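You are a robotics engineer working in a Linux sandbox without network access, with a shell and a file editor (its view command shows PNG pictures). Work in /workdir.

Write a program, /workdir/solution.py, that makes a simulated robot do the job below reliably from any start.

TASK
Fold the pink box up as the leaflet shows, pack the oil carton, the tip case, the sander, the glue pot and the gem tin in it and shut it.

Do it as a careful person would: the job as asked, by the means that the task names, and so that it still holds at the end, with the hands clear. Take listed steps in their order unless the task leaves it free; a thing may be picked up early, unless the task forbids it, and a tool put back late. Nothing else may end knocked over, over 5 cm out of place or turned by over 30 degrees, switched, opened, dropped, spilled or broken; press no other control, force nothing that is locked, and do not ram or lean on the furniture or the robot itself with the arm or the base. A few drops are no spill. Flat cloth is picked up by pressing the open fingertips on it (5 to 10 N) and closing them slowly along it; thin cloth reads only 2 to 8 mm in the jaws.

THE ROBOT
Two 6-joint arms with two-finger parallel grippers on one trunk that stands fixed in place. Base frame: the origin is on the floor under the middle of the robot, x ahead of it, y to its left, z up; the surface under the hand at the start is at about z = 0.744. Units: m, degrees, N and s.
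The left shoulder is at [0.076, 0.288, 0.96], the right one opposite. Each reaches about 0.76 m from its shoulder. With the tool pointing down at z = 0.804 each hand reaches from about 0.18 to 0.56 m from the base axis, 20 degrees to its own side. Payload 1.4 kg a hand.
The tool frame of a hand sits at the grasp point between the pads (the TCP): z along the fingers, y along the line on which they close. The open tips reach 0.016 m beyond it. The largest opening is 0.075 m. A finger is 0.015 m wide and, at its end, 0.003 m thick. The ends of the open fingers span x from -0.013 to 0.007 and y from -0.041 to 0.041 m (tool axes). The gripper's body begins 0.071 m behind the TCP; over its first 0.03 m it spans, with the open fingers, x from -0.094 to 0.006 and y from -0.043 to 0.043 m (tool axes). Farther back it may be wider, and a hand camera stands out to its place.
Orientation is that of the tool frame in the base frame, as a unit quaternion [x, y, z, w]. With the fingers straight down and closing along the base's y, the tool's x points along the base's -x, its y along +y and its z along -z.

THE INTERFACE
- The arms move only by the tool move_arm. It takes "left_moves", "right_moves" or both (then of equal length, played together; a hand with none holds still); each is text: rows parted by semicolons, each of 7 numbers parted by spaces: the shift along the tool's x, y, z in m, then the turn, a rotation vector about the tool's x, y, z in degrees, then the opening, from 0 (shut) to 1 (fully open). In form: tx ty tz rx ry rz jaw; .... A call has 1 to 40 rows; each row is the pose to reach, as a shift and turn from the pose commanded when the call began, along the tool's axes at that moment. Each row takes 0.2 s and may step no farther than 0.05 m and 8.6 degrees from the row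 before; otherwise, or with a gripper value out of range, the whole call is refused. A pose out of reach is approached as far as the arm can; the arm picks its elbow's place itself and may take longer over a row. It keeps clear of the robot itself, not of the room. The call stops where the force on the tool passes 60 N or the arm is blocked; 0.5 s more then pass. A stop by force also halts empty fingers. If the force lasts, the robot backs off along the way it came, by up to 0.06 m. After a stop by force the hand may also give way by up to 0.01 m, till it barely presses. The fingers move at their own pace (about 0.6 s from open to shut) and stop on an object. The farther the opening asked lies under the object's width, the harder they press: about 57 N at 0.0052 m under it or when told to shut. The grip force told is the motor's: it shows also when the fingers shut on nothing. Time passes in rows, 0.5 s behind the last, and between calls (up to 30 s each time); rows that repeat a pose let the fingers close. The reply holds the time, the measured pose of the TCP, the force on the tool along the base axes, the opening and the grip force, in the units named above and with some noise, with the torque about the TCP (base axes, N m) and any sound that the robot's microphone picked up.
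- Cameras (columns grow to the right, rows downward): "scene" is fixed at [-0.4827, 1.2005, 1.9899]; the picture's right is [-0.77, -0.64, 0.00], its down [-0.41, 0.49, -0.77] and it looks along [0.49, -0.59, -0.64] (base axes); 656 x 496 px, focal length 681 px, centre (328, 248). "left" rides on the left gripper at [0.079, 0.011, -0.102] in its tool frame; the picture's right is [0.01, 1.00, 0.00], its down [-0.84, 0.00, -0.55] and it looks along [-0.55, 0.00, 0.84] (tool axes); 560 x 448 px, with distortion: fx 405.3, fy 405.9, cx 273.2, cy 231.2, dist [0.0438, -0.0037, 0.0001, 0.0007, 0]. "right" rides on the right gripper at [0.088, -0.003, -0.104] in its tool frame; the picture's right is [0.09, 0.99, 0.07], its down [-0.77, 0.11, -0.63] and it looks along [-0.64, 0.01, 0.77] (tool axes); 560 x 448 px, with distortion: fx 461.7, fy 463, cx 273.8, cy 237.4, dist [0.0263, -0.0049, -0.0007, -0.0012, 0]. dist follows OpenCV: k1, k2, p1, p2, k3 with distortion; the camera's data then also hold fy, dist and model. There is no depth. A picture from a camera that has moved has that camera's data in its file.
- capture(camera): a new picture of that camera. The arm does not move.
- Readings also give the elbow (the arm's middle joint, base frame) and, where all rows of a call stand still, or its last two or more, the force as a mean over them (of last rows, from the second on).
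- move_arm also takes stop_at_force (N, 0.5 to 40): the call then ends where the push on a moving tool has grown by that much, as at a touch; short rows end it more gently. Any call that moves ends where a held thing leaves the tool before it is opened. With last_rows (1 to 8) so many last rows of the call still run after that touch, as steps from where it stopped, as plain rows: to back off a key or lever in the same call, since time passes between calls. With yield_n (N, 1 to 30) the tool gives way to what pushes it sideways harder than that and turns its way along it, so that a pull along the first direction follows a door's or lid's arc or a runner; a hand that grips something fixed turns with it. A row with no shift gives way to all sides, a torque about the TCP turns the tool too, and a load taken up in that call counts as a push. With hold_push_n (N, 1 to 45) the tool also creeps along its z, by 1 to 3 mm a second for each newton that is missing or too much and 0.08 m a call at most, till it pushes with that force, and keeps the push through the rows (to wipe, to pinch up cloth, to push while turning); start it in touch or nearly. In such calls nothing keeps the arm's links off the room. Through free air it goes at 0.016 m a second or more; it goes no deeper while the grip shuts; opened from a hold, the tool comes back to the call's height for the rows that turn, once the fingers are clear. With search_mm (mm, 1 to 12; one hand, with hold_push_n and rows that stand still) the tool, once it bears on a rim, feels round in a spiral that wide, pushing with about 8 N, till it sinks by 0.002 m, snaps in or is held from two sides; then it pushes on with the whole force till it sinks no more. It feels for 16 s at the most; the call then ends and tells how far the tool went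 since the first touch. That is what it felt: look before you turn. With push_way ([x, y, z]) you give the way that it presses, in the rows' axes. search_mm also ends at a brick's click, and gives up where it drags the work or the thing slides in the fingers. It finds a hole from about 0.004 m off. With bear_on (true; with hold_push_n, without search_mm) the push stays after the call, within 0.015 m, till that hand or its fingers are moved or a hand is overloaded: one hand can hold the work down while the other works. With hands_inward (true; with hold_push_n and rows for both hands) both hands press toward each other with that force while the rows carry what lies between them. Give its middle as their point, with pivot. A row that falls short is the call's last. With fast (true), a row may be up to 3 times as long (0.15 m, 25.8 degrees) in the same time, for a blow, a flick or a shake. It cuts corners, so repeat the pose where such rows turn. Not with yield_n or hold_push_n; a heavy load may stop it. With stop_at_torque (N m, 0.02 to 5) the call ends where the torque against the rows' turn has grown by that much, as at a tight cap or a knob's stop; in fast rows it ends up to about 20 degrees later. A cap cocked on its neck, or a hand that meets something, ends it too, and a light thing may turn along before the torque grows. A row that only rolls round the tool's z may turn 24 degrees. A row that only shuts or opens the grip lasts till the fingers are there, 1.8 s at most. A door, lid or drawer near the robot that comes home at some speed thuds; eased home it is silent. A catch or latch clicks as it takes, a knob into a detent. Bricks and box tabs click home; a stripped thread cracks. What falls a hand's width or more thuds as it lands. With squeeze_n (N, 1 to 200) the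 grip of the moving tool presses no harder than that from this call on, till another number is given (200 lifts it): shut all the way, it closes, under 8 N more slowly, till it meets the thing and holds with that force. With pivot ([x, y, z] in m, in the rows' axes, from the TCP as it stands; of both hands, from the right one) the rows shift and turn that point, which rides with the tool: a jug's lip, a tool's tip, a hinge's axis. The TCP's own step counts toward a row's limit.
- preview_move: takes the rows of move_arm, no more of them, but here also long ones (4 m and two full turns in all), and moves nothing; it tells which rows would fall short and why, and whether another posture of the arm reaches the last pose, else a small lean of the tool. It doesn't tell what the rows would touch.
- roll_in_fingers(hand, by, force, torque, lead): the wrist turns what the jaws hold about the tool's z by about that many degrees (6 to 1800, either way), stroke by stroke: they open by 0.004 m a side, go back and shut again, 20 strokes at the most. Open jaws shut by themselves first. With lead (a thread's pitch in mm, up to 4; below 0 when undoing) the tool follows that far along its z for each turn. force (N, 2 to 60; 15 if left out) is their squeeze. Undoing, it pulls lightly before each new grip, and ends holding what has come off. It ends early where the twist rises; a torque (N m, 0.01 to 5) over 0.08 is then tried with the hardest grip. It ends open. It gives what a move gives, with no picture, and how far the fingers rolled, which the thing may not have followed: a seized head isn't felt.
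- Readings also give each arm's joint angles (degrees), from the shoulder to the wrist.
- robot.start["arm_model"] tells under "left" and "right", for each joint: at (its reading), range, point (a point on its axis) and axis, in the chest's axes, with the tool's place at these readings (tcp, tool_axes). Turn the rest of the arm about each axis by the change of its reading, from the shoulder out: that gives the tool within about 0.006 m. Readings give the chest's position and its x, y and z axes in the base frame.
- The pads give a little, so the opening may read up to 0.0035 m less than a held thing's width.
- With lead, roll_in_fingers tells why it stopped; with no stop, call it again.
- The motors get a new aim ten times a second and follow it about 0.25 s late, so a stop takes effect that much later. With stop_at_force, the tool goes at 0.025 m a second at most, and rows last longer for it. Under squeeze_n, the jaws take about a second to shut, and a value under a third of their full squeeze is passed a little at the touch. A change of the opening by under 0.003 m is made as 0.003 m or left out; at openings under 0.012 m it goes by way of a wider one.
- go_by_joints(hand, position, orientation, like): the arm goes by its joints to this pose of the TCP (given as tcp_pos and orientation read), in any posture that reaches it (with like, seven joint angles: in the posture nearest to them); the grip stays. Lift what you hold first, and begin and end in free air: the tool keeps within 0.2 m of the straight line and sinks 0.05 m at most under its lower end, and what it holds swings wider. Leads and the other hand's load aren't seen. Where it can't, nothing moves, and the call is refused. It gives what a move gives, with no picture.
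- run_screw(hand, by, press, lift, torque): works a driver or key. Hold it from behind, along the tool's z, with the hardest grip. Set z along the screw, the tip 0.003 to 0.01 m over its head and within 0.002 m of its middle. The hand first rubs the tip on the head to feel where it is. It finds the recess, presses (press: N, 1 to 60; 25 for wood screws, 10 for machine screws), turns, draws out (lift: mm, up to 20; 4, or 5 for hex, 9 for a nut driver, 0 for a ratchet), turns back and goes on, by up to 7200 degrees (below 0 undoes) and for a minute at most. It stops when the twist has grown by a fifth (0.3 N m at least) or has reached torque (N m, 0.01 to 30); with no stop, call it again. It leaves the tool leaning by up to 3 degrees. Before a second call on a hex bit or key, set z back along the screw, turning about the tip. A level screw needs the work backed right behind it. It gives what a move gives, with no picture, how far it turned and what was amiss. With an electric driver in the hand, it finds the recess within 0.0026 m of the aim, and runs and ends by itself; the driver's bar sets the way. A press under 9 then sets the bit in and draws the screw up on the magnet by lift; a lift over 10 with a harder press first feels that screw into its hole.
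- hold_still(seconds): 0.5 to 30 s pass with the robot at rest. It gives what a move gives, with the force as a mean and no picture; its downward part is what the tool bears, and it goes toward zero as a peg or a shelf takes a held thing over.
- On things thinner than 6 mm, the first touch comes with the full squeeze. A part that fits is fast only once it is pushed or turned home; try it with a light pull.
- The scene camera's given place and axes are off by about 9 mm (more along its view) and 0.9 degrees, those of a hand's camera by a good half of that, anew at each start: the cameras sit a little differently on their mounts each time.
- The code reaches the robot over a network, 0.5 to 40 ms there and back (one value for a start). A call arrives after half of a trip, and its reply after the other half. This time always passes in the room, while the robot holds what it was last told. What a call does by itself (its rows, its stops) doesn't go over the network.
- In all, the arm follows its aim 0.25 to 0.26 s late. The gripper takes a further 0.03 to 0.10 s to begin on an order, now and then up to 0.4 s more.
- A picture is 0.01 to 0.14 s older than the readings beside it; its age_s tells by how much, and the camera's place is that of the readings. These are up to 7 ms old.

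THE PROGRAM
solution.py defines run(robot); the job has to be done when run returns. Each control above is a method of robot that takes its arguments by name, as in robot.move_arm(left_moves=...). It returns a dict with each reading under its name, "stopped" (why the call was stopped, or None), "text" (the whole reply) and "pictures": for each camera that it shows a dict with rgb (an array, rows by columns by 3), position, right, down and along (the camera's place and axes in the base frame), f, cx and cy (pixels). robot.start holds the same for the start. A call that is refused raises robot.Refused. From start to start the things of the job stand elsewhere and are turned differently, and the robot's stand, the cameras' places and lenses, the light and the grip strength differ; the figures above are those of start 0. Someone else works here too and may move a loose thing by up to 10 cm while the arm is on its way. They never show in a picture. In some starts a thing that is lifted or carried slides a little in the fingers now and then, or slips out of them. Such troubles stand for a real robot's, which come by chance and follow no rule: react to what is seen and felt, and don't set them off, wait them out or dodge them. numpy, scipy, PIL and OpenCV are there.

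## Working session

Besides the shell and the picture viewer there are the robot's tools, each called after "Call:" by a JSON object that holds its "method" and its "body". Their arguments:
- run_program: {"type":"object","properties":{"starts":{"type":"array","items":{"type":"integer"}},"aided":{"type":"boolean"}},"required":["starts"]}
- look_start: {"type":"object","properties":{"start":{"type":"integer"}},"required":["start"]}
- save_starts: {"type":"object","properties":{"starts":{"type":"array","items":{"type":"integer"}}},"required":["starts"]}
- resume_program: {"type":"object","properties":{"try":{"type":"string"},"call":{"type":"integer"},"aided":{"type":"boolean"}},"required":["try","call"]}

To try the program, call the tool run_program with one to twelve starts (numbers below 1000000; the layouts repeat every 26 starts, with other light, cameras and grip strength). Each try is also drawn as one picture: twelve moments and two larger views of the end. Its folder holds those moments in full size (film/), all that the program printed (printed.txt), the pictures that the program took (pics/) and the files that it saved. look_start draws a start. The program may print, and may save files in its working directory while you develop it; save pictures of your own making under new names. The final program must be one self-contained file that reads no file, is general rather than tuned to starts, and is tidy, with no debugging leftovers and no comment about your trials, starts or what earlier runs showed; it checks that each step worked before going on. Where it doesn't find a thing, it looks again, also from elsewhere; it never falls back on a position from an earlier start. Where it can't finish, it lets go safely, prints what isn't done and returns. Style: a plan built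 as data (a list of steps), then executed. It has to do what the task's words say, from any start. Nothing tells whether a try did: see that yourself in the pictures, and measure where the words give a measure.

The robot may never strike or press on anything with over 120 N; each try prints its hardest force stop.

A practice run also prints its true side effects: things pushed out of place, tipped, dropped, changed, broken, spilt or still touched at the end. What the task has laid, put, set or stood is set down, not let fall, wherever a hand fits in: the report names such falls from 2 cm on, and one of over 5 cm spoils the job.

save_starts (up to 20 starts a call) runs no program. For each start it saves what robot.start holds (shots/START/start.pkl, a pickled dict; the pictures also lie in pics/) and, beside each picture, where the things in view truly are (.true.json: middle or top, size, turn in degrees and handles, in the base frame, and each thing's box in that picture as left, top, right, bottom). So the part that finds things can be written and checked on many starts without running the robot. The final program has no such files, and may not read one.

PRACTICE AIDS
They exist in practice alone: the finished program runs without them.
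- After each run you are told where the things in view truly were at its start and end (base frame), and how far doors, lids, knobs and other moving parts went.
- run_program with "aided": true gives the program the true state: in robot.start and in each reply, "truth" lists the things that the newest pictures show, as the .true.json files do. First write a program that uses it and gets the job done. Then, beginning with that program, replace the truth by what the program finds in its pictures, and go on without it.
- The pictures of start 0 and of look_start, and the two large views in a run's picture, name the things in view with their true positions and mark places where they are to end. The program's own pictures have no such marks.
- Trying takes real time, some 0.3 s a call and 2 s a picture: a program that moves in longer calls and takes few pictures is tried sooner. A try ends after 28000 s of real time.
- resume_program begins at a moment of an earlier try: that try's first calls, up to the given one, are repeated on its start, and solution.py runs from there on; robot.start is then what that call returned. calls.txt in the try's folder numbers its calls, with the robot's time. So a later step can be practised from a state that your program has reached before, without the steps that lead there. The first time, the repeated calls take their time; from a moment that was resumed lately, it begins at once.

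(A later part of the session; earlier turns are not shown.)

```bash
cd /workdir && cat src/d_box.py src/e_plan.py src/i_strokes.py
```

```text
def mirrored(outline):
    return [(u, -v) for u, v in outline[::-1]]


def make_panels():
    """The blank's panels: parent, a point of the crease, the way out from it, and the outline.

    Flat coordinates: u toward the lid, v to the left, from the middle of the floor."""
    across = {
        "floor": (None, 0, 1, [(76.7, 96.5), (-76.5, 96.5)]),
        "front wall": ("floor", -76.5, -1, [(-76.5, 96.5), (-124.5, 96.5)]),
        "wall top": ("front wall", -124.5, -1, [(-124.5, 94.5), (-131.2, 94.5)]),
        "inner wall": ("wall top", -131.2, -1, [(-131.2, 94), (-179, 92), (-179, 70), (-182, 68),
                                                (-182, 39), (-179, 37)]),
        "back wall": ("floor", 76.7, 1, [(125, 96.5), (76.7, 96.5)]),
        "lid": ("back wall", 125, 1, [(268, 93), (125, 93)]),
        "flap": ("lid", 268, 1, [(306, 75.5), (268, 86)]),
    }
    panels = {name: (parent, u * X, way * X, half + mirrored(half))
              for name, (parent, u, way, half) in across.items()}
    paired = {
        "side": ("floor", 96.5 * Y, Y, [(73.3, 96.5), (73.3, 145), (-73.3, 145), (-73.3, 96.5)]),
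        "front ear": ("side", -73.3 * X, -X, [(-73.3, 99.5), (-73.3, 143), (-116, 143), (-134, 133), (-134, 99.5)]),
        "back ear": ("side", 73.3 * X, X, [(128, 99.5), (128, 132.5), (110, 143), (73.3, 143), (73.3, 99.5)]),
        "wing": ("lid", 93 * Y, Y, [(260, 93), (244, 131.5), (174, 131.5), (150, 119.5), (135, 107), (130, 93)]),
    }
    for hand, sign in SIGN.items():
        flip = np.array([1, sign, 1])
        for name, (parent, crease, way, outline) in paired.items():
            panels[f"{hand} {name}"] = (f"{hand} {parent}" if parent in paired else parent, crease * flip,
                                        way * flip, outline if sign > 0 else mirrored(outline))
    return {name: Panel(parent, crease / 1000, way, np.pad(outline, ((0, 0), (0, 1))) / 1000)
            for name, (parent, crease, way, outline) in panels.items()}


@dataclass
class Panel:
    parent: str
    crease: np.ndarray
    way: np.ndarray
    outline: np.ndarray

    @cached_property
    def hinge(self):
        return np.cross(self.way, Z)

    @cached_property
    def border(self):
        """Points along the outline, and the way out of the panel at each."""
        points, ways = [], []
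        for a, b in zip(self.outline, np.roll(self.outline, -1, 0)):
            count = int(np.linalg.norm(b - a) / 0.005)
            points += [a + (b - a) * (k + 0.5) / count for k in range(count)]
            ways += [unit(np.cross(b - a, Z))] * count
        return np.array(points), np.array(ways)


def cut_edges(name):
    """Both ends of each of a panel's edges that is no crease, and the way out of the panel there."""
    ends = np.stack([PANELS[name].outline, np.roll(PANELS[name].outline, -1, 0)], 1)
    for other, panel in PANELS.items():
        if name in (other, panel.parent):
            ends = ends[np.abs((ends - panel.crease) @ panel.way).max(1) > 0.001]
    return ends, np.cross(ends[:, 1] - ends[:, 0], Z)


PANELS = make_panels()
CUTS = {name: cut_edges(name) for name in PANELS}
CARD = 0.003


@dataclass
class Block:
    """A cuboid, given by a frame and two opposite corners in it."""

    turn: np.ndarray
    shift: np.ndarray
    low: np.ndarray
    high: np.ndarray

    def distance(self, points):
        local = self.turn.T @ points.reshape(-1, 3).T - (self.shift @ self.turn + (self.low + self.high) / 2)[:, None]
        beyond = np.maximum(np.abs(local) - (self.high - self.low)[:, None] / 2, 0)
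        return np.sqrt((beyond * beyond).sum(0)).reshape(points.shape[:-1])


@dataclass
class Box:
    """Where the box lies (middle of its floor, heading of the lid) and how far each crease is folded."""

    origin: np.ndarray
    turn: float
    angles: dict = field(default_factory=lambda: dict.fromkeys(PANELS, 0.0))

    def folded(self, angles):
        return replace(self, angles={**self.angles, **angles})

    @cached_property
    def frames(self):
        """Turn and shift that take each panel's flat coordinates to the base frame."""
        frames = {"floor": (rot(Z, self.turn), self.origin)}
        for name, panel in list(PANELS.items())[1:]:
            turn, shift = frames[panel.parent]
            after = turn @ cv2.Rodrigues(panel.hinge * np.radians(self.angles[name]))[0]
            frames[name] = after, shift + (turn - after) @ panel.crease
        return frames

    def frame(self, name):
        return self.frames[name]

    def nudged(self, by, names):
        """The box shifted along x and y, turned, and folded further at the named creases."""
        return Box(self.origin + [by[0], by[1], 0], self.turn + by[2],
                   {**self.angles, **{name: self.angles[name] + more for name, more in zip(names, by[3:])}})

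    def possible(self, names):
        return all((-45 if "ear" in name else -8) < self.angles[name] < (93 if name in ("front wall", *BACK) else 110)
                   for name in names)

    @property
    def standing(self):
        return [side for side in HANDS if self.angles[side + " side"] > 60]

    def moved(self, x, y, turn):
        return replace(self, origin=np.array([x, y, self.origin[2]]), turn=turn)

    @cached_property
    def rim(self):
        """Points along all its edges."""
        return np.vstack([self.place(name, panel.border[0][::3]) for name, panel in PANELS.items()])

    def place(self, name, flat):
        turn, shift = self.frame(name)
        return np.asarray(flat) @ turn.T + shift

    def slab(self, name):
        outline = PANELS[name].outline
        return Block(*self.frame(name), outline.min(0) - CARD / 2 * Z, outline.max(0) + CARD / 2 * Z)


@dataclass
class Stroke:
    """Candidates for one hand's way: its aims, what each candidate costs, and the panels it may touch."""

    hand: str
    aims: list
    cost: np.ndarray
    touches: tuple = ()
    margin: float = 0.0  # room to leave beyond the usual
    boxes: list = ()  # states of the box to keep clear of, in place of those of the move


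def shortfall(room, wanted):
    """Penalty that is 0 with the wanted room, 1 with none, and grows fast beyond."""
    lack = np.maximum(1 - room / wanted, 0)
    return lack ** 2 + 4 * np.maximum(lack - 0.8, 0)


def beyond_ends(penalties):
    """By how much the penalties along each way exceed those at its two ends."""
    return np.maximum(penalties - penalties[:, [0, -1]].max(1, keepdims=True), 0)


class Planner:
    """Chooses poses and routes that keep the arms clear of each other, the box and the room."""

    BODY = [Block(np.eye(3), np.zeros(3), np.array(low), np.array(high)) for low, high in (
        ((-0.13, -0.4, 0.86), (0.14, 0.4, 0.93)), ((-0.08, -0.08, 0), (0.08, 0.08, 1.8)),
        ((0, 0.25, 0.92), (0.17, 0.35, 1.05)), ((0, -0.35, 0.92), (0.17, -0.25, 1.05)))]
    USABLE = 6.0  # highest cost of a way that may be taken
    WANTED = np.where(np.arange(len(Arm.RADII)) < Arm.FINGERS, 0.008, 0.02)

    def __init__(self, rig):
        self.rig, self.obstacles, self.table = rig, {}, TABLE
        self.edge = 0, 0  # of the table: how far ahead of the robot it runs, and its slope
        self.shunned = []  # hands and joint angles with which a move has come to grief
        self.random = np.random.default_rng(0)

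    def clearance(self, balls, box, touches=()):
        """Free room around each ball."""
        room = balls[..., 2] - self.table
        for name in touches:
            room = np.minimum(room, (box.slab(name) if name in PANELS else self.obstacles[name]).distance(balls))
        if touches:
            room[..., Arm.RADII < 0.009] = 1
        for block in (*self.BODY, *(b for n, b in self.obstacles.items() if n not in touches),
                      *(box.slab(name) for name in PANELS if name not in touches)):
            room = np.minimum(room, block.distance(balls))
        return room - Arm.RADII

    @staticmethod
    def gap(first, second):
        """Least room between two arms' balls."""
        big = (Arm.RADII > 0.007) | (Arm.RADII < 0.0035)
        a, b, radii = first[..., big, :], second[..., big, :], Arm.RADII[big]
        squares = (a * a).sum(-1)[..., None] + (b * b).sum(-1)[..., None, :] - 2 * a @ np.swapaxes(b, -1, -2)
        return (np.sqrt(np.abs(squares)) - radii[:, None] - radii).min((-1, -2))

    def rate(self, stroke, boxes, keep):
        """The best candidates of a stroke: index, cost, and the balls as they stand and as commanded."""
        arm = self.rig.arm[stroke.hand]
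        q, room = map(np.array, zip(*(arm.inverse(*aim.pose) for aim in stroke.aims)))
        cost = stroke.cost + shortfall(room.min(0), 10) + (((q[0] - self.rig.joints(stroke.hand)) / 500) ** 2).sum(1)
        cost += sum(np.exp(-(((q[0] - joints) / 35) ** 2).sum(1)) for hand, joints in self.shunned if hand == stroke.hand)
        best = np.argsort(cost + 0.3 * self.random.random(len(cost)))[:np.clip((cost < cost.min() + 2).sum(), keep, 800)]
        cost, worst, balls = cost[best], 0, []
        for joints, aim, box in zip(q[:, best], (aim.pick(best) for aim in stroke.aims), stroke.boxes or boxes):
            led = joints + arm.strain(joints, aim.at, aim.force) - self.rig.offset[stroke.hand]
            balls.append([arm.balls(joints, aim.jaw), arm.balls(led, aim.jaw) - arm.shift])
            ends = np.minimum(led - arm.limits[:, 0], arm.limits[:, 1] - led).min(-1)
            body = np.min([block.distance(balls[-1][1]) - Arm.RADII for block in self.BODY], (0, 2))
            near = shortfall(self.clearance(balls[-1][0], box, stroke.touches), self.WANTED + stroke.margin).max(-1)
            worst = np.maximum(worst, near + shortfall(ends, 4) + shortfall(body, 0.03))
        order = np.argsort(cost + worst)[:keep]
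        return best[order], (cost + worst)[order], np.moveaxis(np.array(balls, np.float32), 2, 0)[order]

    def ranking(self, boxes, strokes):
        """Costs and ways of the usable pairs of two strokes' candidates, the best first."""
        index, cost, balls = self.rate(strokes[0], boxes, 12)
        if cost[0] > self.USABLE:
            return
        others, extra, beside = self.rate(strokes[1], boxes, 500)
        total, checked = cost[:, None] + extra + 0.15, set()
        while total.min() < self.USABLE:
            i, k = np.unravel_index(total.argmin(), total.shape)
            if i in checked:
                yield total[i, k], {s.hand: [aim.pick(n) for aim in s.aims] for s, n in zip(strokes, (index[i], others[k]))}
                total[:, k] = np.inf
                total[i] += np.inf if len(index) > 1 else 0
            else:
                gaps = np.array([self.gap(balls[i], other).min(0) for other in beside]) - [0, 0.012]
                total[i] += shortfall(gaps, np.array([0.035, 0.018])).max(-1) - 0.15
                checked.add(i)

    def overhang(self, places, least=0.064):
        """Penalty for the box's middle near the table's edge."""
        return shortfall(places[..., 0] - self.edge[0] - self.edge[1] * places[..., 1] - least, 0.03)

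    def crowding(self, box, poses):
        """Penalty for the box at poses (x, y, heading) near other things."""
        places = np.concatenate([poses[..., :2], np.full_like(poses[..., :1], box.origin[2])], -1)
        rim = (box.rim - box.origin) @ rot(Z, box.turn - poses[..., 2]) + places[..., None, :]
        room = np.min([block.distance(rim) for block in self.obstacles.values()], 0)
        return shortfall(room.min(-1), 0.03) + 0.5 * (room < 0.003).sum(-1)

    def path(self, box, goal):
        """States of the box on a free way over the table, and how much worse that is than its ends."""
        ends = np.array([[*b.origin[:2], b.turn] for b in (box, goal)])
        s = np.linspace(0, 1, 9)[:, None]
        bulges = np.c_[tuple(grid((0, -0.03, 0.03, -0.06, 0.06), (0, -0.03, 0.03, 0.06), (0, -12, 12)))]
        poses = ends[0] + s * (ends[1] - ends[0]) + 4 * s * (1 - s) * bulges[:, None]
        price = beyond_ends(self.crowding(box, poses) + self.overhang(poses, 0.025)).max(1)
        best = np.argmin(price + np.abs(bulges) @ [2, 2, 0.005])
        return [box.moved(*pose) for pose in poses[best]], price[best]

    def stations(self, box, wish):
        """Free places for the box, spreading out from the wished one. It can be turned only by a standing side."""
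        turns = range(-60, 81, 10) if box.standing else [box.turn]
        poses = np.c_[tuple(grid(np.arange(0.3, 0.53, 0.02), np.arange(0, 0.31, 0.02), turns))]
        bad, scale = self.crowding(box, poses) + self.overhang(poses), np.array([0.04, 0.07, 20])
        score = np.linalg.norm((poses - wish) / scale, axis=1) + 4 * bad + 100 * (bad > 0.7)
        for _ in range(60):
            best = np.argmin(score)
            if score[best] < 100 and self.path(box, box.moved(*poses[best]))[1] < 1.5:
                yield box.moved(*poses[best])
            score += 3 * np.exp(-(((poses - poses[best]) / scale) ** 2).sum(1))

    def route(self, aims, box):
        """Rows of joint angles that take the hands to these aims through free air."""
        rig = self.rig
        ends = np.array([[rig.arm[h].inverse(*a.get(h, rig.aim[h]).pose)[0] for h in HANDS] for a in ({}, aims)])
        moving = np.ptp(ends, axis=0).max(1, keepdims=True) > 0

        def curve(bulges, count):
            s = np.linspace(0, 1, count)[:, None, None]
            bulge = (1 - s) * bulges[:, :1] + s * bulges[:, 1:]
            return ends[0] + s * (ends[1] - ends[0]) + 4 * s * (1 - s) * bulge

        def price(bulges):
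            q = curve(bulges, 26)
            balls = [rig.arm[h].balls(q[:, :, k], max(rig.aim[h].jaw, aims.get(h, rig.aim[h]).jaw))
                     for k, h in enumerate(HANDS)]
            bad, touching = shortfall(self.gap(*balls), 0.04), 0
            for k, h in enumerate(HANDS):
                if h in aims:
                    (low, high), room = rig.arm[h].limits.T, self.clearance(balls[k], box)
                    bad += shortfall(np.minimum(q[:, :, k] - low, high - q[:, :, k]).min(-1), 5)
                    bad += shortfall(room.min(-1), 0.025)
                    touching += beyond_ends(shortfall(room, 0.006)).max(-1)
            return (beyond_ends(bad) + touching).sum(1)

        best, spread = np.zeros((1, 2, 2, 6)), 16
        for _ in range(6 if price(best)[0] > 0.02 else 0):
            tries = best + spread * moving * self.random.normal(size=(60, 2, 2, 6)) * np.linspace(0, 1, 60)[:, None, None, None]
            best, spread = tries[[np.argmin(price(tries) + (tries ** 2).sum((1, 2, 3)) / 2e4)]], spread * 0.8
        fine = curve(best, 200)[0]
        way = np.r_[0, np.cumsum((np.abs(np.diff(fine, axis=0)) / [6, 7, 7, 8, 8, 8]).max((1, 2)))]
        eased = (1 - np.cos(np.linspace(0, np.pi, int(way[-1] * 1.2) + 4))) / 2
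        return fine[np.minimum(np.searchsorted(way, eased * way[-1]), 199)], price(best)[0]


LEANS = np.array([(azimuth, tilt) for tilt in (0, 10, 20, 30, 38, 45, 52, 58, 65, 72)
                  for azimuth in np.linspace(-180, 180, min(1 + tilt // 2, 18), endpoint=False)])
FRONT = ("front wall", "wall top", "inner wall")
BACK = ("back wall", "lid")
FRONT_EARS = ("left front ear", "right front ear")
COVER = (*BACK, "flap")
SIDES = ("left side", "right side")
LOCKED = FRONT + FRONT_EARS + SIDES


def leaning(lean, yaw):
    """Tool axes for an index into LEANS and a turn about the upright."""
    azimuth, tilt = LEANS[lean].T
    return attitude(azimuth, tilt, yaw - azimuth)


def backed(aim, distance=0.055):
    return aim.shifted(-distance * aim.axes[..., 2])


@dataclass
class Grip:
    """Places (flat coordinates, mm) at which to take a panel by its faces, and the fingers' headings in it."""

    panel: str
    spots: list
    way: float
    spread: float = 40
    touches: tuple = ()

    def candidates(self):
        spot, turn, flip = grid(range(len(self.spots)), np.arange(-self.spread, self.spread + 1, 10), (1, -1))
        z, y = rot(Z, self.way + turn) @ X, np.outer(flip, Z)
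        return np.array(self.spots)[spot] / 1000, np.stack([np.cross(y, z), y, z], -1), (turn / 80) ** 2 + 0.03 * spot


def side_grip(side, places=(0, 15, -15)):
    return Grip(side + " side", [(u, SIGN[side] * 119, 0) for u in places], -90 * SIGN[side],
                touches=(side + " front ear", side + " back ear"))


def front_grip(hand):
    return Grip("front wall", [(-103, SIGN[hand] * v, 3) for v in (52, 30, 0)], 0, 60, FRONT + FRONT_EARS)


def tab_grip(name):
    if name == "flap":
        return Grip(name, [(281, v, 0) for v in (0, 30, -30, 55, -55)], 180, 70, ("lid",))
    sign = SIGN[name.split()[0]]
    if name in SIDES:
        return side_grip(name.split()[0])
    if "wing" in name:
        return Grip(name, [(230, sign * 117, 0)], -140 * sign, 50, ("lid",))
    return Grip(name, [(114 * PANELS[name].way[0], sign * 124, 0)], -90 * sign)


def gripping(hand, boxes, grip, jaws):
    """The fingers ride with a panel; they come and leave along themselves."""
    flat, local, cost = grip.candidates()
    aims = [Aim(box.place(grip.panel, flat), box.frame(grip.panel)[0] @ local, jaw) for box, jaw in zip(boxes, jaws)]
    for end in (0, -1):
        aims[end] = backed(aims[end]) if aims[end].jaw else aims[end]
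    return Stroke(hand, aims, cost, (grip.panel, *grip.touches))


def taut(stroke, boxes, pulls):
    """The same stroke with these pulls along the lid, which keep the back wall from sinking."""
    return replace(stroke, aims=[replace(aim, force=pull * box.frame("lid")[0][:, 0])
                                 for aim, box, pull in zip(stroke.aims, boxes, pulls)])


def clamping(hand, boxes, grip, weight):
    """Hold the box by a wall and bear down on it."""
    stroke = gripping(hand, boxes, grip, [0.45] * 2 + [0] * (len(boxes) - 2))
    stroke.aims[3:] = [replace(aim, force=-weight * Z) for aim in stroke.aims[3:]]
    return stroke


def pinning(hand, box, count, weight, spots, panel="floor"):
    """Press down on a level panel with shut fingertips."""
    spot, lean, yaw = grid(range(len(spots)), range(len(LEANS)), range(-180, 180, 30))
    aim = Aim(box.place(panel, np.array(spots) / 1000)[spot] + CARD / 2 * Z, leaning(lean, yaw), 0, -weight * Z)
    aims = [aim.shifted(0.07 * Z), aim.shifted(0.012 * Z), replace(aim, force=-3 * Z)] + [aim] * (count - 3)
    below = [name for name in PANELS if box.frame(name)[0][2, 2] > 0.96 or panel == "lid"]
    return Stroke(hand, aims, 0.3 * (LEANS[lean, 1] / 100) ** 2, tuple(below))


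def seating(hand, box):
    """Press on the double wall's inner edge, with the fingertips' ends lying across it."""
    stroke = pinning(hand, box, 4, 32, [(-132, SIGN[hand] * v, 0) for v in (40, 60, 80)], "wall top")
    askew = stroke.aims[0].axes[..., 1] @ box.frame("floor")[0][:, 0]
    return replace(stroke, cost=4 * stroke.cost + 3 * askew ** 2, touches=LOCKED)


def staying(hand, aim, count, touches):
    return Stroke(hand, [replace(aim, at=aim.at[None], axes=aim.axes[None])] * count, np.zeros(1), touches)


def propping(hand, box, leant, count, weight):
    """Pin the floor from where the gripper's body stops the lid, once that leans as in the second state."""
    stroke = pinning(hand, box, count, weight, [(0, v, 0) for v in (0, 30, -30)])
    (turn, shift), back, (tcp, axes) = leant.frame("lid"), box.frame("floor")[0][:, 0], stroke.aims[-1].pose
    balls = (tcp[:, None] + Arm.GRIPPER[:, :3] @ np.swapaxes(axes, 1, 2) - shift) @ turn
    room = np.where(balls[..., 0] < 0.275, balls[..., 2] - Arm.GRIPPER[:, 3], 1).min(1) / -(back @ turn[:, 2])
    return replace(stroke, aims=[replace(aim, at=aim.at + np.outer(room, back)) for aim in stroke.aims], boxes=[box] * count,
                   cost=stroke.cost + ((room - 0.06) / 0.08) ** 2 + 100 * (room > 0.064))


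def sliding(hand, boxes):
    """Open fingertips press on the flat blank and take it along."""
    azimuth, tilt, roll = grid(range(-180, 180, 10), (0, 10, 20, 30, 45), (0, 180))
    force = 4.5 * unit(boxes[-1].origin - boxes[0].origin) - 12 * Z
    aims = [Aim(box.place("floor", [0.04, 0, CARD / 2]), attitude(azimuth, tilt, roll), 1, force) for box in boxes]
    aims[2] = replace(aims[2], force=force * Z)
    for k, height in ((0, 0.07), (1, 0.012), (-2, 0.012), (-1, 0.07)):
        aims[k] = aims[k].shifted(height * Z)
    return Stroke(hand, aims, (tilt / 100) ** 2, tuple(PANELS))


def sweeping(hand, boxes, panel, spots, forces, gaps, turns=(0,), touches=()):
    """Shut fingers push on a panel's outer face, or stay a gap off it."""
    spot, lean, yaw, turn = grid(range(len(spots)), range(len(LEANS)), range(-180, 180, 20), turns)
    flat, outline, (x, z, radius) = np.array(spots)[spot] / 1000, PANELS[panel].outline, Arm.FINGER.T
    balls = np.vstack([np.c_[x, side * (radius - 0.001), z] for side in (1, -1)]) - TIP
    aims, worst = [], 0
    for share, box, force, gap in zip(np.linspace(0, 1, len(boxes)), boxes, forces, gaps):
        frame, axes = box.frame(panel)[0], leaning(lean, yaw + share * turn)
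        local = balls @ np.swapaxes(axes, 1, 2) @ frame + flat[:, None]
        over = ((local > outline.min(0) - 0.002) & (local < outline.max(0) + 0.002))[..., :2].all(-1)
        off = np.where(over, local[..., 2] + np.tile(radius, 2), 0).max(1) + CARD / 2
        aims.append(Aim(box.place(panel, flat - np.outer(off + gap, Z)), axes, 0, force * frame[:, 2]))
        worst = np.maximum(worst, off)
    return Stroke(hand, aims, (worst / 0.04) ** 2 + abs(turn) / 600 + 0.03 * spot, (panel, *touches))


def crimping(hand, boxes, grip, rows, outward=0):
    """Open fingers astride a tab's parent push the tab over, then pinch both together.

    Each row: the room (mm) left to the tab and to the parent (none for the pinch), the push,
    and the turn by which the finger behind the parent leads. A share of the push goes outward."""
    name, panel, (flat, local, cost) = grip.panel, PANELS[grip.panel], grip.candidates()
    flat = flat - np.outer((flat - panel.crease) @ panel.way, panel.way)
    z = np.arange(16, -44, -2)
    edges = (np.r_[np.c_[0 * z + 6, 0 * z, z], np.c_[0.82 * z - 21, 0 * z, z]] / 1000 - TIP) @ np.swapaxes(local, 1, 2)
    along, extent = (edges + flat[:, None]) @ panel.hinge, panel.outline @ panel.hinge
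    lead, aims = np.where((along > extent.min()) & (along < extent.max()), edges @ panel.way, 1).min(1), []
    for box, (room, slack, push, turn) in zip(boxes, rows):
        frame, turned = box.frame(panel.parent)[0], rot(panel.hinge, -turn)
        inward, up = riding([box.angles[name]], [0.03], room / 1000 + CARD / 2)[0]
        gap = (up + CARD / 2 + slack / 1000) / turned[2, 2] if slack else 0
        at = flat - inward * panel.way + (up if gap else CARD) * Z - (np.outer(lead, panel.way) + gap / 2 * Z) @ turned.T
        halfway = frame @ unrotvec(rotvec(frame.T @ boxes[-5].frame(panel.parent)[0]) / 2)  # spares the wrist
        aims.append(Aim(box.place(panel.parent, at), halfway @ turned @ local, (gap or 0.022) / OPENING,
                        -push * frame @ (panel.way + outward * Z)))
    aims[0], aims[-1] = backed(aims[0]), backed(aims[-1])
    overhang = (edges @ panel.way)[:, ::len(z)].min(1) - lead  # a finger that leans over a tab also presses it down
    return Stroke(hand, aims, cost + outward * (np.maximum(overhang, 0) / 0.012) ** 2, (name, panel.parent))


def riding(angles, lengths, off=1.5):
    """Side view of a chain of folded panels: the place behind its end, and the way that folds it further."""
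    totals = np.radians(np.cumsum(angles))
    normal = np.array([np.sin(totals[-1]), np.cos(totals[-1])])
    return np.array([-np.cos(totals), np.sin(totals)]) @ lengths - off * normal, normal


@dataclass
class Row:
    """A fingertip's place (mm) and push (N), inward and up from one of the floor's creases."""

    place: tuple
    tilt: float
    gap: float = 0
    push: tuple = (0, 0)
    finger: int = -1  # -1 for the outer one, 1 for the inner


def across(hand, box, name, rows, touches, leans, yaws=(0,), places=(0,)):
    """The hand works square to one of the floor's creases, with the jaws opening across it."""
    along, lean, yaw, flip = grid(places, leans, yaws, (90, -90))
    frame, aims = rot(Z, box.turn + heading(-PANELS[name].way)), []
    for row in rows:
        axes = frame @ rot(Z, yaw) @ rot(Y, -row.tilt) @ rot(X, lean) @ rot(Z, flip) @ DOWN
        at = box.place("floor", PANELS[name].crease) + np.outer(along, frame[:, 1]) + frame[:, ::2] @ row.place / 1000
        inner = axes[..., 1] * np.sign(axes[..., 1] @ frame[:, 0])[:, None]
        aims.append(Aim(at - inner * row.finger * row.gap / 2000, axes, row.gap / 1000 / OPENING, frame[:, ::2] @ row.push))
    return Stroke(hand, aims, (lean / max(leans) / 2) ** 2 + (yaw / 40) ** 2 + (along / 0.08) ** 2, (name, "floor", *touches))


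def picking(hand, good):
    """Open fingers come down astride a thing. From their first place the camera sees it."""
    choices = (range(0, 360, 20), (0,), (0,)) if good.round else ((0, 180), range(-12, 13, 6), (0, -12, 12))
    turn, roll, along, aside, lean = grid(*choices, (0, -4, 4), range(-20, 31, 10))
    frame, local = rot(Z, good.turn + turn), np.c_[along, aside, 9 + abs(roll) / 3 + abs(lean) / 10] / 1000
    aim = Aim(good.origin + np.einsum("nij,nj->ni", frame, local), frame @ rot(X, roll) @ rot(Y, lean) @ DOWN,
              (good.width + 0.019) / OPENING, point=TIP - [0.001, 0, 0.006])
    aims = [replace(aim.shifted(aim.axes @ [0.025, 0, -0.07]), jaw=1), aim.shifted(0.04 * Z), aim.shifted(0.022 * Z), aim]
    return Stroke(hand, aims, (lean / 100) ** 2 + (roll / 14) ** 2 + (along / 45) ** 2 + (aside / 15) ** 2, ("board", "floor"))


def packing(hand, good, box, slots):
    """Pick a thing up, lift it over the walls and lower it into one of these slots."""
    pick = picking(hand, good)
    index, slot, flip, tilt = grid(range(len(pick.cost)), range(len(slots)), (0, 180), (0, -10, 10))
    aims, frame = [aim.pick(index) for aim in pick.aims], rot(Z, box.turn)
    grasp = aims[-1]
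    turn = rot(Z, flip - heading(grasp.axes[..., 1].T))
    held = np.einsum("nij,nj->ni", turn, grasp.at - good.origin) * (1 - X)
    laid = Aim(box.place("floor", slots[slot] + held), frame @ turn @ grasp.axes @ rot(Y, tilt),
               (good.width + 0.012) / OPENING, point=grasp.point)
    aims += [backed(grasp, 0.085), laid.shifted(0.08 * Z), laid.shifted(0.025 * Z), laid]
    return replace(pick, aims=aims, cost=pick.cost[index] + (tilt / 18) ** 2)


def raking(hand, name, good, by, cost):
    """Shut fingertips come down behind a thing and draw it along."""
    azimuth, tilt, roll = grid(range(-60, 61, 10), range(10, 61, 5), range(-90, 91, 15))
    behind = ((good.origin - good.corners) @ unit(by)).max() + 0.026
    aim = Aim(good.origin - behind * unit(by) + 0.008 * Z, attitude(heading(-by) + azimuth, tilt, roll))
    end = aim.shifted(by + 0.008 * unit(by))
    return Stroke(hand, [backed(aim.shifted(0.03 * Z), 0.04), aim.shifted(0.02 * Z), aim, end, end.shifted(0.05 * Z)],
                  cost + (tilt / 60) ** 2 + (azimuth / 150) ** 2, ("board", name))


def viewing(hand, mount, target, azimuth, count=1, dip=60):
    """The hand's camera looks down at a target, toward an azimuth if it can."""
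    lean, yaw, distance = grid(range(len(LEANS)), range(-180, 180, 20), (0.3, 0.35, 0.4))
    axes = leaning(lean, yaw)
    sight = axes @ mount[1] @ unit(Z - 0.15 * Y)
    cost = ((sight - attitude(azimuth, 90 - dip)[:, 2]) ** 2).sum(1) + abs(distance - 0.35)
    return Stroke(hand, [Aim(target - sight * distance[:, None], axes, 1, point=mount[0])] * count, cost, margin=0.04)
```

```bash
cd /workdir && cat src/k_fold.py
```

```text
MIDDLE = [(u, v, 0) for u in (-40, 0, 40) for v in (-60, -30, 0, 30, 60)]  # places to pin the floor


def survey(job, _):
    """Find the blank and what stands around it, and learn the cameras' errors from its outline."""
    eyes, planner = job.eyes, job.planner
    eyes.level.clear()
    views = [eyes.take("scene")]
    planner.obstacles |= find_leaflet(views, TABLE) or {}
    for swing, x in ((-20, 0.42), (-60, 0.5)):
        views += job.pictures([(x, 0.15, TABLE), (x, -0.2, TABLE)], swing, 65)
    score, blank = find_blank(views)
    if score < 0.5:
        raise Failed("no blank in sight")
    job.box = blank
    for shots in (((0, 60), (35, 75), (-35, 75)), ((45, 50), (-45, 50))):
        close = [view for shot in shots for view in job.pictures([job.box.origin] * 2, *shot)]
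        eyes.learn_levels(close, job.box, (50, 25))
        blank, shown = face_blank(close, job.box)
        if not job.adopt(*eyes.fit(close, blank, (), (30, 30, 20, 12, 8, 5, 3, 3), shown)):
            raise Failed("the blank's outline is unclear")
        eyes.learn_levels(close, job.box)
        views += close
    for hand in HANDS:
        eyes.see_fingertips(hand, [view for view in views if view.camera == hand])
    job.look()
    for view in views:
        eyes.seat(view, eyes.known[eyes.errors(view.camera)])
        eyes.tint(view)
    board, leaflet = find_board(views, planner.table), find_leaflet(views[::3][:3], planner.table)
    if not board or not leaflet:
        raise Failed("board or leaflet not in sight")
    planner.obstacles = {"board": board, **leaflet, **find_towel(views, job.box)}
    planner.edge = find_edge(views, job.box)
    return True


def catch_draft(name, box, hand):
    """Two strokes at a side's edge, one for when it lies flat and one for when it has risen a little."""
    def rows(tilt, push):
        return [Row((-58, 50), tilt, 45), Row((-58, 13), tilt, 45), Row((-58, 0), tilt, 45, (0, -3.5)),
                Row((-50, 0), tilt, 45, (1, -0.7)), Row((-46, 0), tilt, 45, (2.5, -0.7)),
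                Row((-46, 0), tilt, 45, (5, -2)), Row((-46, 0), tilt, 45, (push, -4)),
                *(Row((-46, rise), tilt, 45, (push, 0)) for rise in (11, 18, 25, 32)),
                Row((-39, 24), tilt, 45), Row((-68, 34), 25, 45)]

    stroke = across(hand, box, name, rows(8, 16) + rows(22, 15), (), (-20, -10, 0, 10, 20))
    hold = pinning(OTHER[hand], box, len(stroke.aims), 26, np.outer((-60, -40, -20, 10), PANELS[name].way))
    hold.aims = [replace(pin, force=pin.force - 0.5 * (1 - Z) * aim.force) for pin, aim in zip(hold.aims, stroke.aims)]
    return [box] * len(stroke.aims), [stroke, hold]


def catch_side(job, name):
    """Catch a flat side's edge with a fingertip and prise it up. Each stroke lets the next get deeper under it."""
    with job.holding(partial(catch_draft, name), (0.37, 0.07, 0)) as (hand, way, hold):
        rig, planned, weight = job.rig, job.box, 0
        for _ in range(6):
            part = slice(0, 13) if job.box.angles[name] < 2 else slice(13, 26)
            aims = [aim.carried(planned, job.box) for aim in way[part]]
            rig.move({hand: aims[:3]}, 0.06)
            aims = [replace(aim, at=aim.at + (rig.where(hand) - aims[2].at) * Z) for aim in aims]
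            aims[3:6] = [replace(aim, force=aim.force - weight * Z) for aim in aims[3:6]]
            rig.move({hand: aims[3:6], OTHER[hand]: hold[part][3:6]}, rows=3)
            if np.linalg.norm(rig.where(hand) - aims[5].at) > 0.014:  # it has slid over the edge
                weight += 0.5
                rig.move({hand: aims[-2:]}, rows=3)
                continue
            rig.move({hand: aims[6:], OTHER[hand]: hold[part][6:]}, rows=3)
            job.glance(name)
            if job.box.angles[name] > 20:
                break
    job.look(name)
    if job.box.angles[name] < planned.angles[name] + 2:
        raise Failed(f"the {name} does not rise")


def sweep_side(job, name):
    """Push a raised side well past upright and keep it there, so that it springs back to upright."""
    def arc(angle, push=0, radius=36.5):
        place, normal = riding([angle], [radius], 4)
        return Row(place, 30, 0, push * normal)

    def draft(box, hand):
        rows = [Row((-66, 60), 30), Row((-62, 6), 30), arc(15), *map(arc, (45, 70, 90, 110, 130), (1.5, 2.5, 4, 5.5, 7)),
                arc(148, 15), *(arc(angle, 0, 38.5) for angle in (135, 110, 90, 70)), Row((-25, 90), 30)]
        boxes = [box.folded({name: angle}) for angle in [box.angles[name]] * 4 + [70, 90, 110, 130, 148, 135, 110, 90, 85, 85]]
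        return boxes, [across(hand, box, name, rows, (), range(-30, 31, 10)),
                       pinning(OTHER[hand], box, len(rows), 26, np.outer((10, -20, -50), PANELS[name].way))]

    with job.holding(draft, (0.37, 0.07, 0)) as (hand, way, _):
        job.rig.move({hand: way[:3]}, 0.06)
        job.rig.insist(hand, way[3:8])
        job.rig.move({hand: way[8]}, 0.06)
        job.rig.wait(8)
        job.rig.move({hand: way[9:]})
    ears = [ear for ear in PANELS if PANELS[ear].parent == name]
    job.box = job.box.folded({name: 85, **dict.fromkeys(ears, -12)})
    job.look(name, *ears)


def fold_sides(job, _):
    """First prise up what is in easy reach; once a side stands, the box can be moved by it."""
    costs = {name: job.cheapest(catch_draft(name, job.box, h) for h in HANDS)[0] for name in SIDES if job.box.angles[name] <= 20}
    easy = [name for name, cost in costs.items() if cost < 1]
    raised = [name for name in SIDES if 20 < job.box.angles[name] <= 76]
    if easy:
        catch_side(job, easy[-1])
    elif raised:
        sweep_side(job, raised[0])
    elif costs:
        catch_side(job, min(costs, key=costs.get))
    return all(job.box.angles[name] > 76 for name in SIDES)


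def swung(box, name, angles, leans):
    """States of the box with a tab at these angles, and the lid leaning forward by so much more."""
    return [box.folded({name: angle}).nudged([0, 0, 0, 0.65 * lean, 0.35 * lean], BACK) for angle, lean in zip(angles, leans)]


def roll_tab(job, name, peak, station, leans=(0, 0)):
    """Take a tab by its faces and turn it about its crease; the lid may lean at the peak and at the end."""
    now, rest = job.box.angles[name], 83 if name in SIDES else 0.58 * peak + 2
    angles = [now] * 2 + [*np.linspace(now, peak, 5), (peak + rest) / 2] + [rest] * 3
    leans = [0, 0, *np.linspace(0, leans[0], 5), np.mean(leans)] + [leans[1]] * 3

    def draft(box, hand):
        boxes = swung(box, name, angles, leans)
        stroke = gripping(hand, boxes, tab_grip(name), [0.45] * 2 + [0] * 7 + [0.4] * 2)
        return boxes, [taut(stroke, boxes, np.minimum(leans, 0) / -7), pinning(OTHER[hand], box, len(boxes), 15, MIDDLE)]

    with job.holding(draft, station) as (hand, way, _):
        job.rig.move({hand: way[:3]}, rows=4)
        job.expect(hand, 0.001, 0.0035, "the fingers missed the " + name)
        job.rig.move({hand: way[3:7]}, 0.06, 4)
        job.rig.wait(peak / 16)
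        job.rig.move({hand: way[7:]}, rows=3)
    job.box = job.box.folded({name: rest})


def crimp_tab(job, name, draft, seconds, station):
    """Pinch a half-folded tab flat on its parent, so that it springs back to square."""
    with job.holding(draft, station) as (hand, way, _):
        job.rig.move({hand: way[:3]}, 0.06)
        job.rig.move({hand: way[3:-5]}, 0.06, 2 * seconds)
        job.rig.move({hand: replace(way[-5], jaw=0)}, rows=4 + 5 * seconds)
        both = 0.0033 < job.rig.gap(hand) < 0.007
        job.rig.move({hand: way[-4:]}, rows=2)
    job.box = job.box.folded({name: 90} if both else {})
    job.look(*[name] * (not both))
    return both


def fold_ear(job, name):
    """The side is kept from leaning in, or the ear would catch in the floor's crease."""
    rows = [(12, 14, 0, 0), (12, 14, 0, 0), (0, 12, 1, 0), (0, 6, 1.5, 0), (0, 4, 1.8, 0),
            (0, 0, 0.8, 0), (0, 2, 0, 0), (0, 3, 0, 0), (5, 12, 0, 0), (5, 12, 0, 0)]
    side, station = PANELS[name].parent, (0.45, 0.07, 0)

    def draft(box, hand):
        now = min(box.angles[name], 80)
        boxes = [box.folded({name: angle, side: upright}) for angle, upright in zip(
            (now, now, (now + 95) / 2, 95, 125, 150, 140, 110, 80, 80), [85] * 6 + [92] * 4)]
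        return boxes, [crimping(hand, boxes, tab_grip(name), rows, 0.7), pinning(OTHER[hand], box, len(rows), 15, MIDDLE)]

    if job.box.angles[side] > 91:
        roll_tab(job, side, 78, station)
        job.look(name)
    if job.box.angles[name] < 28:
        roll_tab(job, name, 70, station)
        job.look()
    return crimp_tab(job, name, draft, 2, station)


def fold_wing(job, name):
    """The lid is floppy: the finger behind it leans it on the other hand, so that it can't slip away."""
    rows = [(12, 10, 0, 36), (12, 10, 0, 36), (-2, 8, 0, 36), (0, 0.1, 0, 36), (0, 0.1, 0.7, 34), (0, 0.1, 1.7, 32),
            (0, 0.1, 3.5, 26), (0, 1, 6, 14), (0, 0, 4, 0), (0, 2, 0, 0), (0, 3, 0, 0), (5, 12, 0, 0), (5, 12, 0, 0)]
    sign = SIGN[name.split()[0]]

    def draft(box, hand):
        now, upright = min(box.angles[name], 80), 90 - sum(box.angles[crease] for crease in BACK)
        boxes = swung(box, name, (now, now, now, now, now / 2 + 43, 86, 103, 125, 150, 140, 110, 94, 94),
                      np.r_[0, 0, 0, np.add([26, 29, 31, 29, 24, 18, 12, 7, 4, 4], upright)])
        return boxes, [crimping(hand, boxes, Grip(name, [(190, sign * 117, 0)], -125 * sign, 35), rows),
                       propping(OTHER[hand], box.folded(dict.fromkeys(BACK, 45)), boxes[3], len(rows), 18)]

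    if job.box.angles[name] < 50:
        roll_tab(job, name, 106, (0.38, 0.08, 5 * sign), (0, 14))
        job.look(*BACK)
    return job.box.angles[name] > 88 or crimp_tab(job, name, draft, 4, (0.36, 0.1, 20 * sign))


def front_draft(rows, yaws, box, hand):
    """One hand clamps a side while the other works across the front wall."""
    boxes = [box] * 3 + [box.folded(dict.fromkeys(LOCKED, 90))] * (len(rows) - 3)
    return boxes, [across(hand, box, "front wall", rows, FRONT + FRONT_EARS, range(-45, 46, 15), yaws, (-0.02, 0, 0.02)),
                   clamping(OTHER[hand], boxes, side_grip(OTHER[hand], (10, 0)), 15)]


def raise_front(job):
    """Tip the box by its side to get a fingertip under the front's edge, then sweep that up."""
    def edge(angle, push, depth, tilt):
        return Row(riding([angle], [102.5], 0)[0] + [2 + depth * np.tan(np.radians(tilt)), -depth], tilt, 70, (push, 0))

    rows = [Row((-118, 70), 18, 70), Row((-116, 3), 18, 70), Row((-100, 1), 18, 70, (1, 0)), Row((-95, 1), 18, 70, (3, 0)),
            edge(14, 4, 20, 18), edge(20, 4.5, 20, 18), edge(30, 4.5, 20, 18), edge(45, 3.5, 20, 18), edge(60, 3, 20, 15),
            edge(75, 2, 20, 15), edge(88, 2, 24, 15), edge(60, 0, 24, 15), edge(35, 0, 15, 15), Row((-100, 100), 15, 70)]
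    with job.holding(partial(front_draft, rows, (-15, 0, 15)), (0.47, 0.08, 0)) as (hand, way, hold):
        job.rig.move({OTHER[hand]: hold[3].shifted(0.05 * Z)}, 0.06)
        job.rig.move({hand: way[:4]}, 0.06, 3)
        job.rig.move({OTHER[hand]: hold[3]}, 0.06)
        job.rig.move({hand: way[4:]}, 0.06, 3)
    job.box = job.box.folded({"front wall": 42})


def lock_front(job):
    """Roll the inner wall over the ears, pinch the double wall and press it home till its tabs click."""
    raised, bent = job.box.angles["front wall"], job.box.angles["wall top"] + job.box.angles["inner wall"]

    def inner(wall, bend, push, off=1.5):
        """The inner finger rides on the inner wall; as that comes level, the outer one drops behind the front wall."""
        wall, bend = max(wall, raised), max(bend, bent)
        place, normal = riding([wall, 0.8 * bend, 0.2 * bend], [48, 6.7, 31], off)
        tilt, gap, inward = (np.interp(bend, (26, 62, 76, 88, 96, 108, 122), values) for values in (
            (20, 20, 16, 15, 14, 14, 14), (0, 65, 65, 60, 46, 44, 42), (0, 0, 0, 0.7, 0.9, 2, 2)))
        return Row(place - [3 - 1.5 * inward, 0], tilt, gap, push * normal + [inward, 0], 1)

    def rising(wall, push, off=1.5):
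        """An inner wall that is already bent would catch on the sides if it were pushed: then push the front wall."""
        place, normal = riding([max(wall, raised)], [38], off)
        return inner(wall, wall / 10, push, off) if bent < 60 else Row(place, 20, 75 if wall < 80 else 46, push * normal)

    def pinch(tilt, gap, place):
        return Row(place, tilt, gap, finger=1)

    first, bends = rising(0, 0, off=22), [bend for bend in (26, 42, 58, 74, 88, 96, 108, 122) if bend > min(bent, 105) - 10]
    rolling = [replace(first, place=first.place + [-15, 55]), first, rising(0, 1), rising(65, 1.5), rising(77, 2),
               rising(87, 2.5), *(inner(91, bend, 2.5 + (bend - bent) / 30) for bend in bends)]
    rows = [*rolling, pinch(0, 0, (8, 27)), pinch(-10, 35, (27, 17)), pinch(-10, 0, (2, 19)), pinch(-1, 0, (3, 21)),
            pinch(0, 75, (30, 27)), pinch(0, 75, (30, 90))]
    rig, clicks = job.rig, job.rig.clicks
    with job.holding(partial(front_draft, rows, (-5, 0, 5)), (0.47, 0.08, 0)) as (hand, way, _):
        rig.insist(hand, way[:-6])
        rig.move({hand: way[-6:-2]}, 0.06, 8)
    if 0.005 < rig.gap(hand) < 0.018 and np.linalg.norm(rig.where(hand) - way[-3].at) < 0.018:
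        seat_front(job, hand, way[-4:-2], clicks)
    rig.move({hand: way[-2:]}, rows=3)
    return rig.clicks > clicks


def seat_front(job, hand, pinch, clicks):
    """One hand rocks the double wall in a light pinch while the other presses on its top, harder and harder."""
    rig, other = job.rig, OTHER[hand]
    box = job.box.folded(dict.fromkeys(LOCKED, 90))
    *_, press = job.engage(job.choose([box] * 4, [staying(hand, pinch[-1], 4, LOCKED), seating(other, box)]))
    rig.squeeze = 12
    rig.settle(other, press[1:3])
    for share in (0.55, 0.8, 1, 1):
        rig.move({other: replace(rig.aim[other], force=share * press[-1].force)}, rows=3)
        rig.move({hand: pinch}, 0.06, 5)
    if rig.clicks > clicks:
        rig.move({hand: replace(pinch[-1], jaw=0.3)}, rows=20)
    rig.move({other: press[2::-1]})
    rig.squeeze = 200


def fold_front(job, name):
    def raised():
        return sum(job.box.angles[crease] for crease in FRONT) > 25

    if not raised():
        raise_front(job)
        job.look(*FRONT)
    if raised() and lock_front(job):
        job.achieved.add(name)
        job.box = job.box.folded(dict.fromkeys(LOCKED, 90))
    job.look(*FRONT * (name not in job.achieved))
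    return name in job.achieved


def raise_back(job):
    """Lift the tray to get fingertips under a wing, and carry the back wall and the lid up on them."""
    def draft(box, hand):
        lifted = replace(box, origin=box.origin + 0.07 * Z)
        states = [(18, 0), (18, 0), (35, 10), (60, 10), (88, 12), (91, 25), (91, 38), (75, 35), (50, 25), (50, 25)]
        boxes = [box] * 4 + [lifted] * 3 + [box.folded({"back wall": wall, "lid": lid}) for wall, lid in states]
        hold = clamping(OTHER[hand], boxes, front_grip(OTHER[hand]), 12)
        hold.aims[4:8] = [aim.shifted(0) for aim in hold.aims[4:8]]
        stroke = sweeping(hand, [lifted] * 4 + boxes[4:], hand + " wing", [(u, SIGN[hand] * 100, 0) for u in (230, 200)],
                          [0] * 7 + [1, 2, 4, 2, 2, 4, 3, 0, 0, 0], [0.035] * 6 + [0.03] + [0] * 10)
        for k in (0, 1, 2, 3, 4, -1):
            stroke.aims[k] = backed(stroke.aims[k], 0.07)
        return boxes, [stroke, hold]

    with job.holding(draft, (0.35, 0.1, 0)) as (hand, way, hold):
        job.rig.move({hand: way[4:14], OTHER[hand]: hold[4:14]}, rows=4)
        job.rig.wait(4)
        job.rig.move({hand: way[14:]}, rows=4)
    job.box = job.box.folded({"back wall": 46, "lid": 22})


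def lead_lid(job, grips, states, weight, pull, station):
    """Take a tab of the lid by its edge, and lead the back wall, the lid and the flap through these angles."""
    def draft(box, hand):
        boxes = [box] * 3 + [box.folded(dict(zip(COVER, state))) for state in states + states[-1:] * 2]
        stroke = gripping(hand, boxes, grips[hand], [0.6] * 2 + [0] * 5 + [0.4] * 2)
        return boxes, [taut(stroke, boxes, np.repeat((0, pull, 0), 3)),
                       clamping(OTHER[hand], boxes, front_grip(OTHER[hand]), weight)]

    with job.holding(draft, station) as (hand, way, _):
        job.rig.move({hand: way[:3]}, rows=4)
        job.expect(hand, 0.001, 0.0035, "the fingers missed the " + grips[hand].panel)
        job.rig.move({hand: way[3:6]}, 0.06, 4)
        job.rig.wait(4)
        job.rig.move({hand: way[6:]}, rows=3)


def crease_lid(job):
    """Bend the lid by a wing, so that it stays upright."""
    grips = {h: Grip(h + " wing", [(u, SIGN[h] * 105, 0) for u in (215, 235, 195)], -90 * SIGN[h], touches=("lid",)) for h in HANDS}
    lead_lid(job, grips, [(55, 40), (55, 65), (52, 88), (50, 48)], 8, 0, (0.37, 0.1, 0))
    job.box = job.box.folded({"back wall": 49, "lid": 44})


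def fold_back(job, name):
    if job.box.angles[name] < 25:
        raise_back(job)
        job.look(name, "lid")
    if job.box.angles[name] >= 25:
        crease_lid(job)
        job.look(name, "lid")
    return job.box.angles[name] + job.box.angles["lid"] > 78


def fold_flap(job, name):
    roll_tab(job, name, 115, (0.39, 0.1, 5), (58 - sum(job.box.angles[crease] for crease in BACK), 0))
    job.look(*COVER)
    return job.box.angles[name] > 45
```

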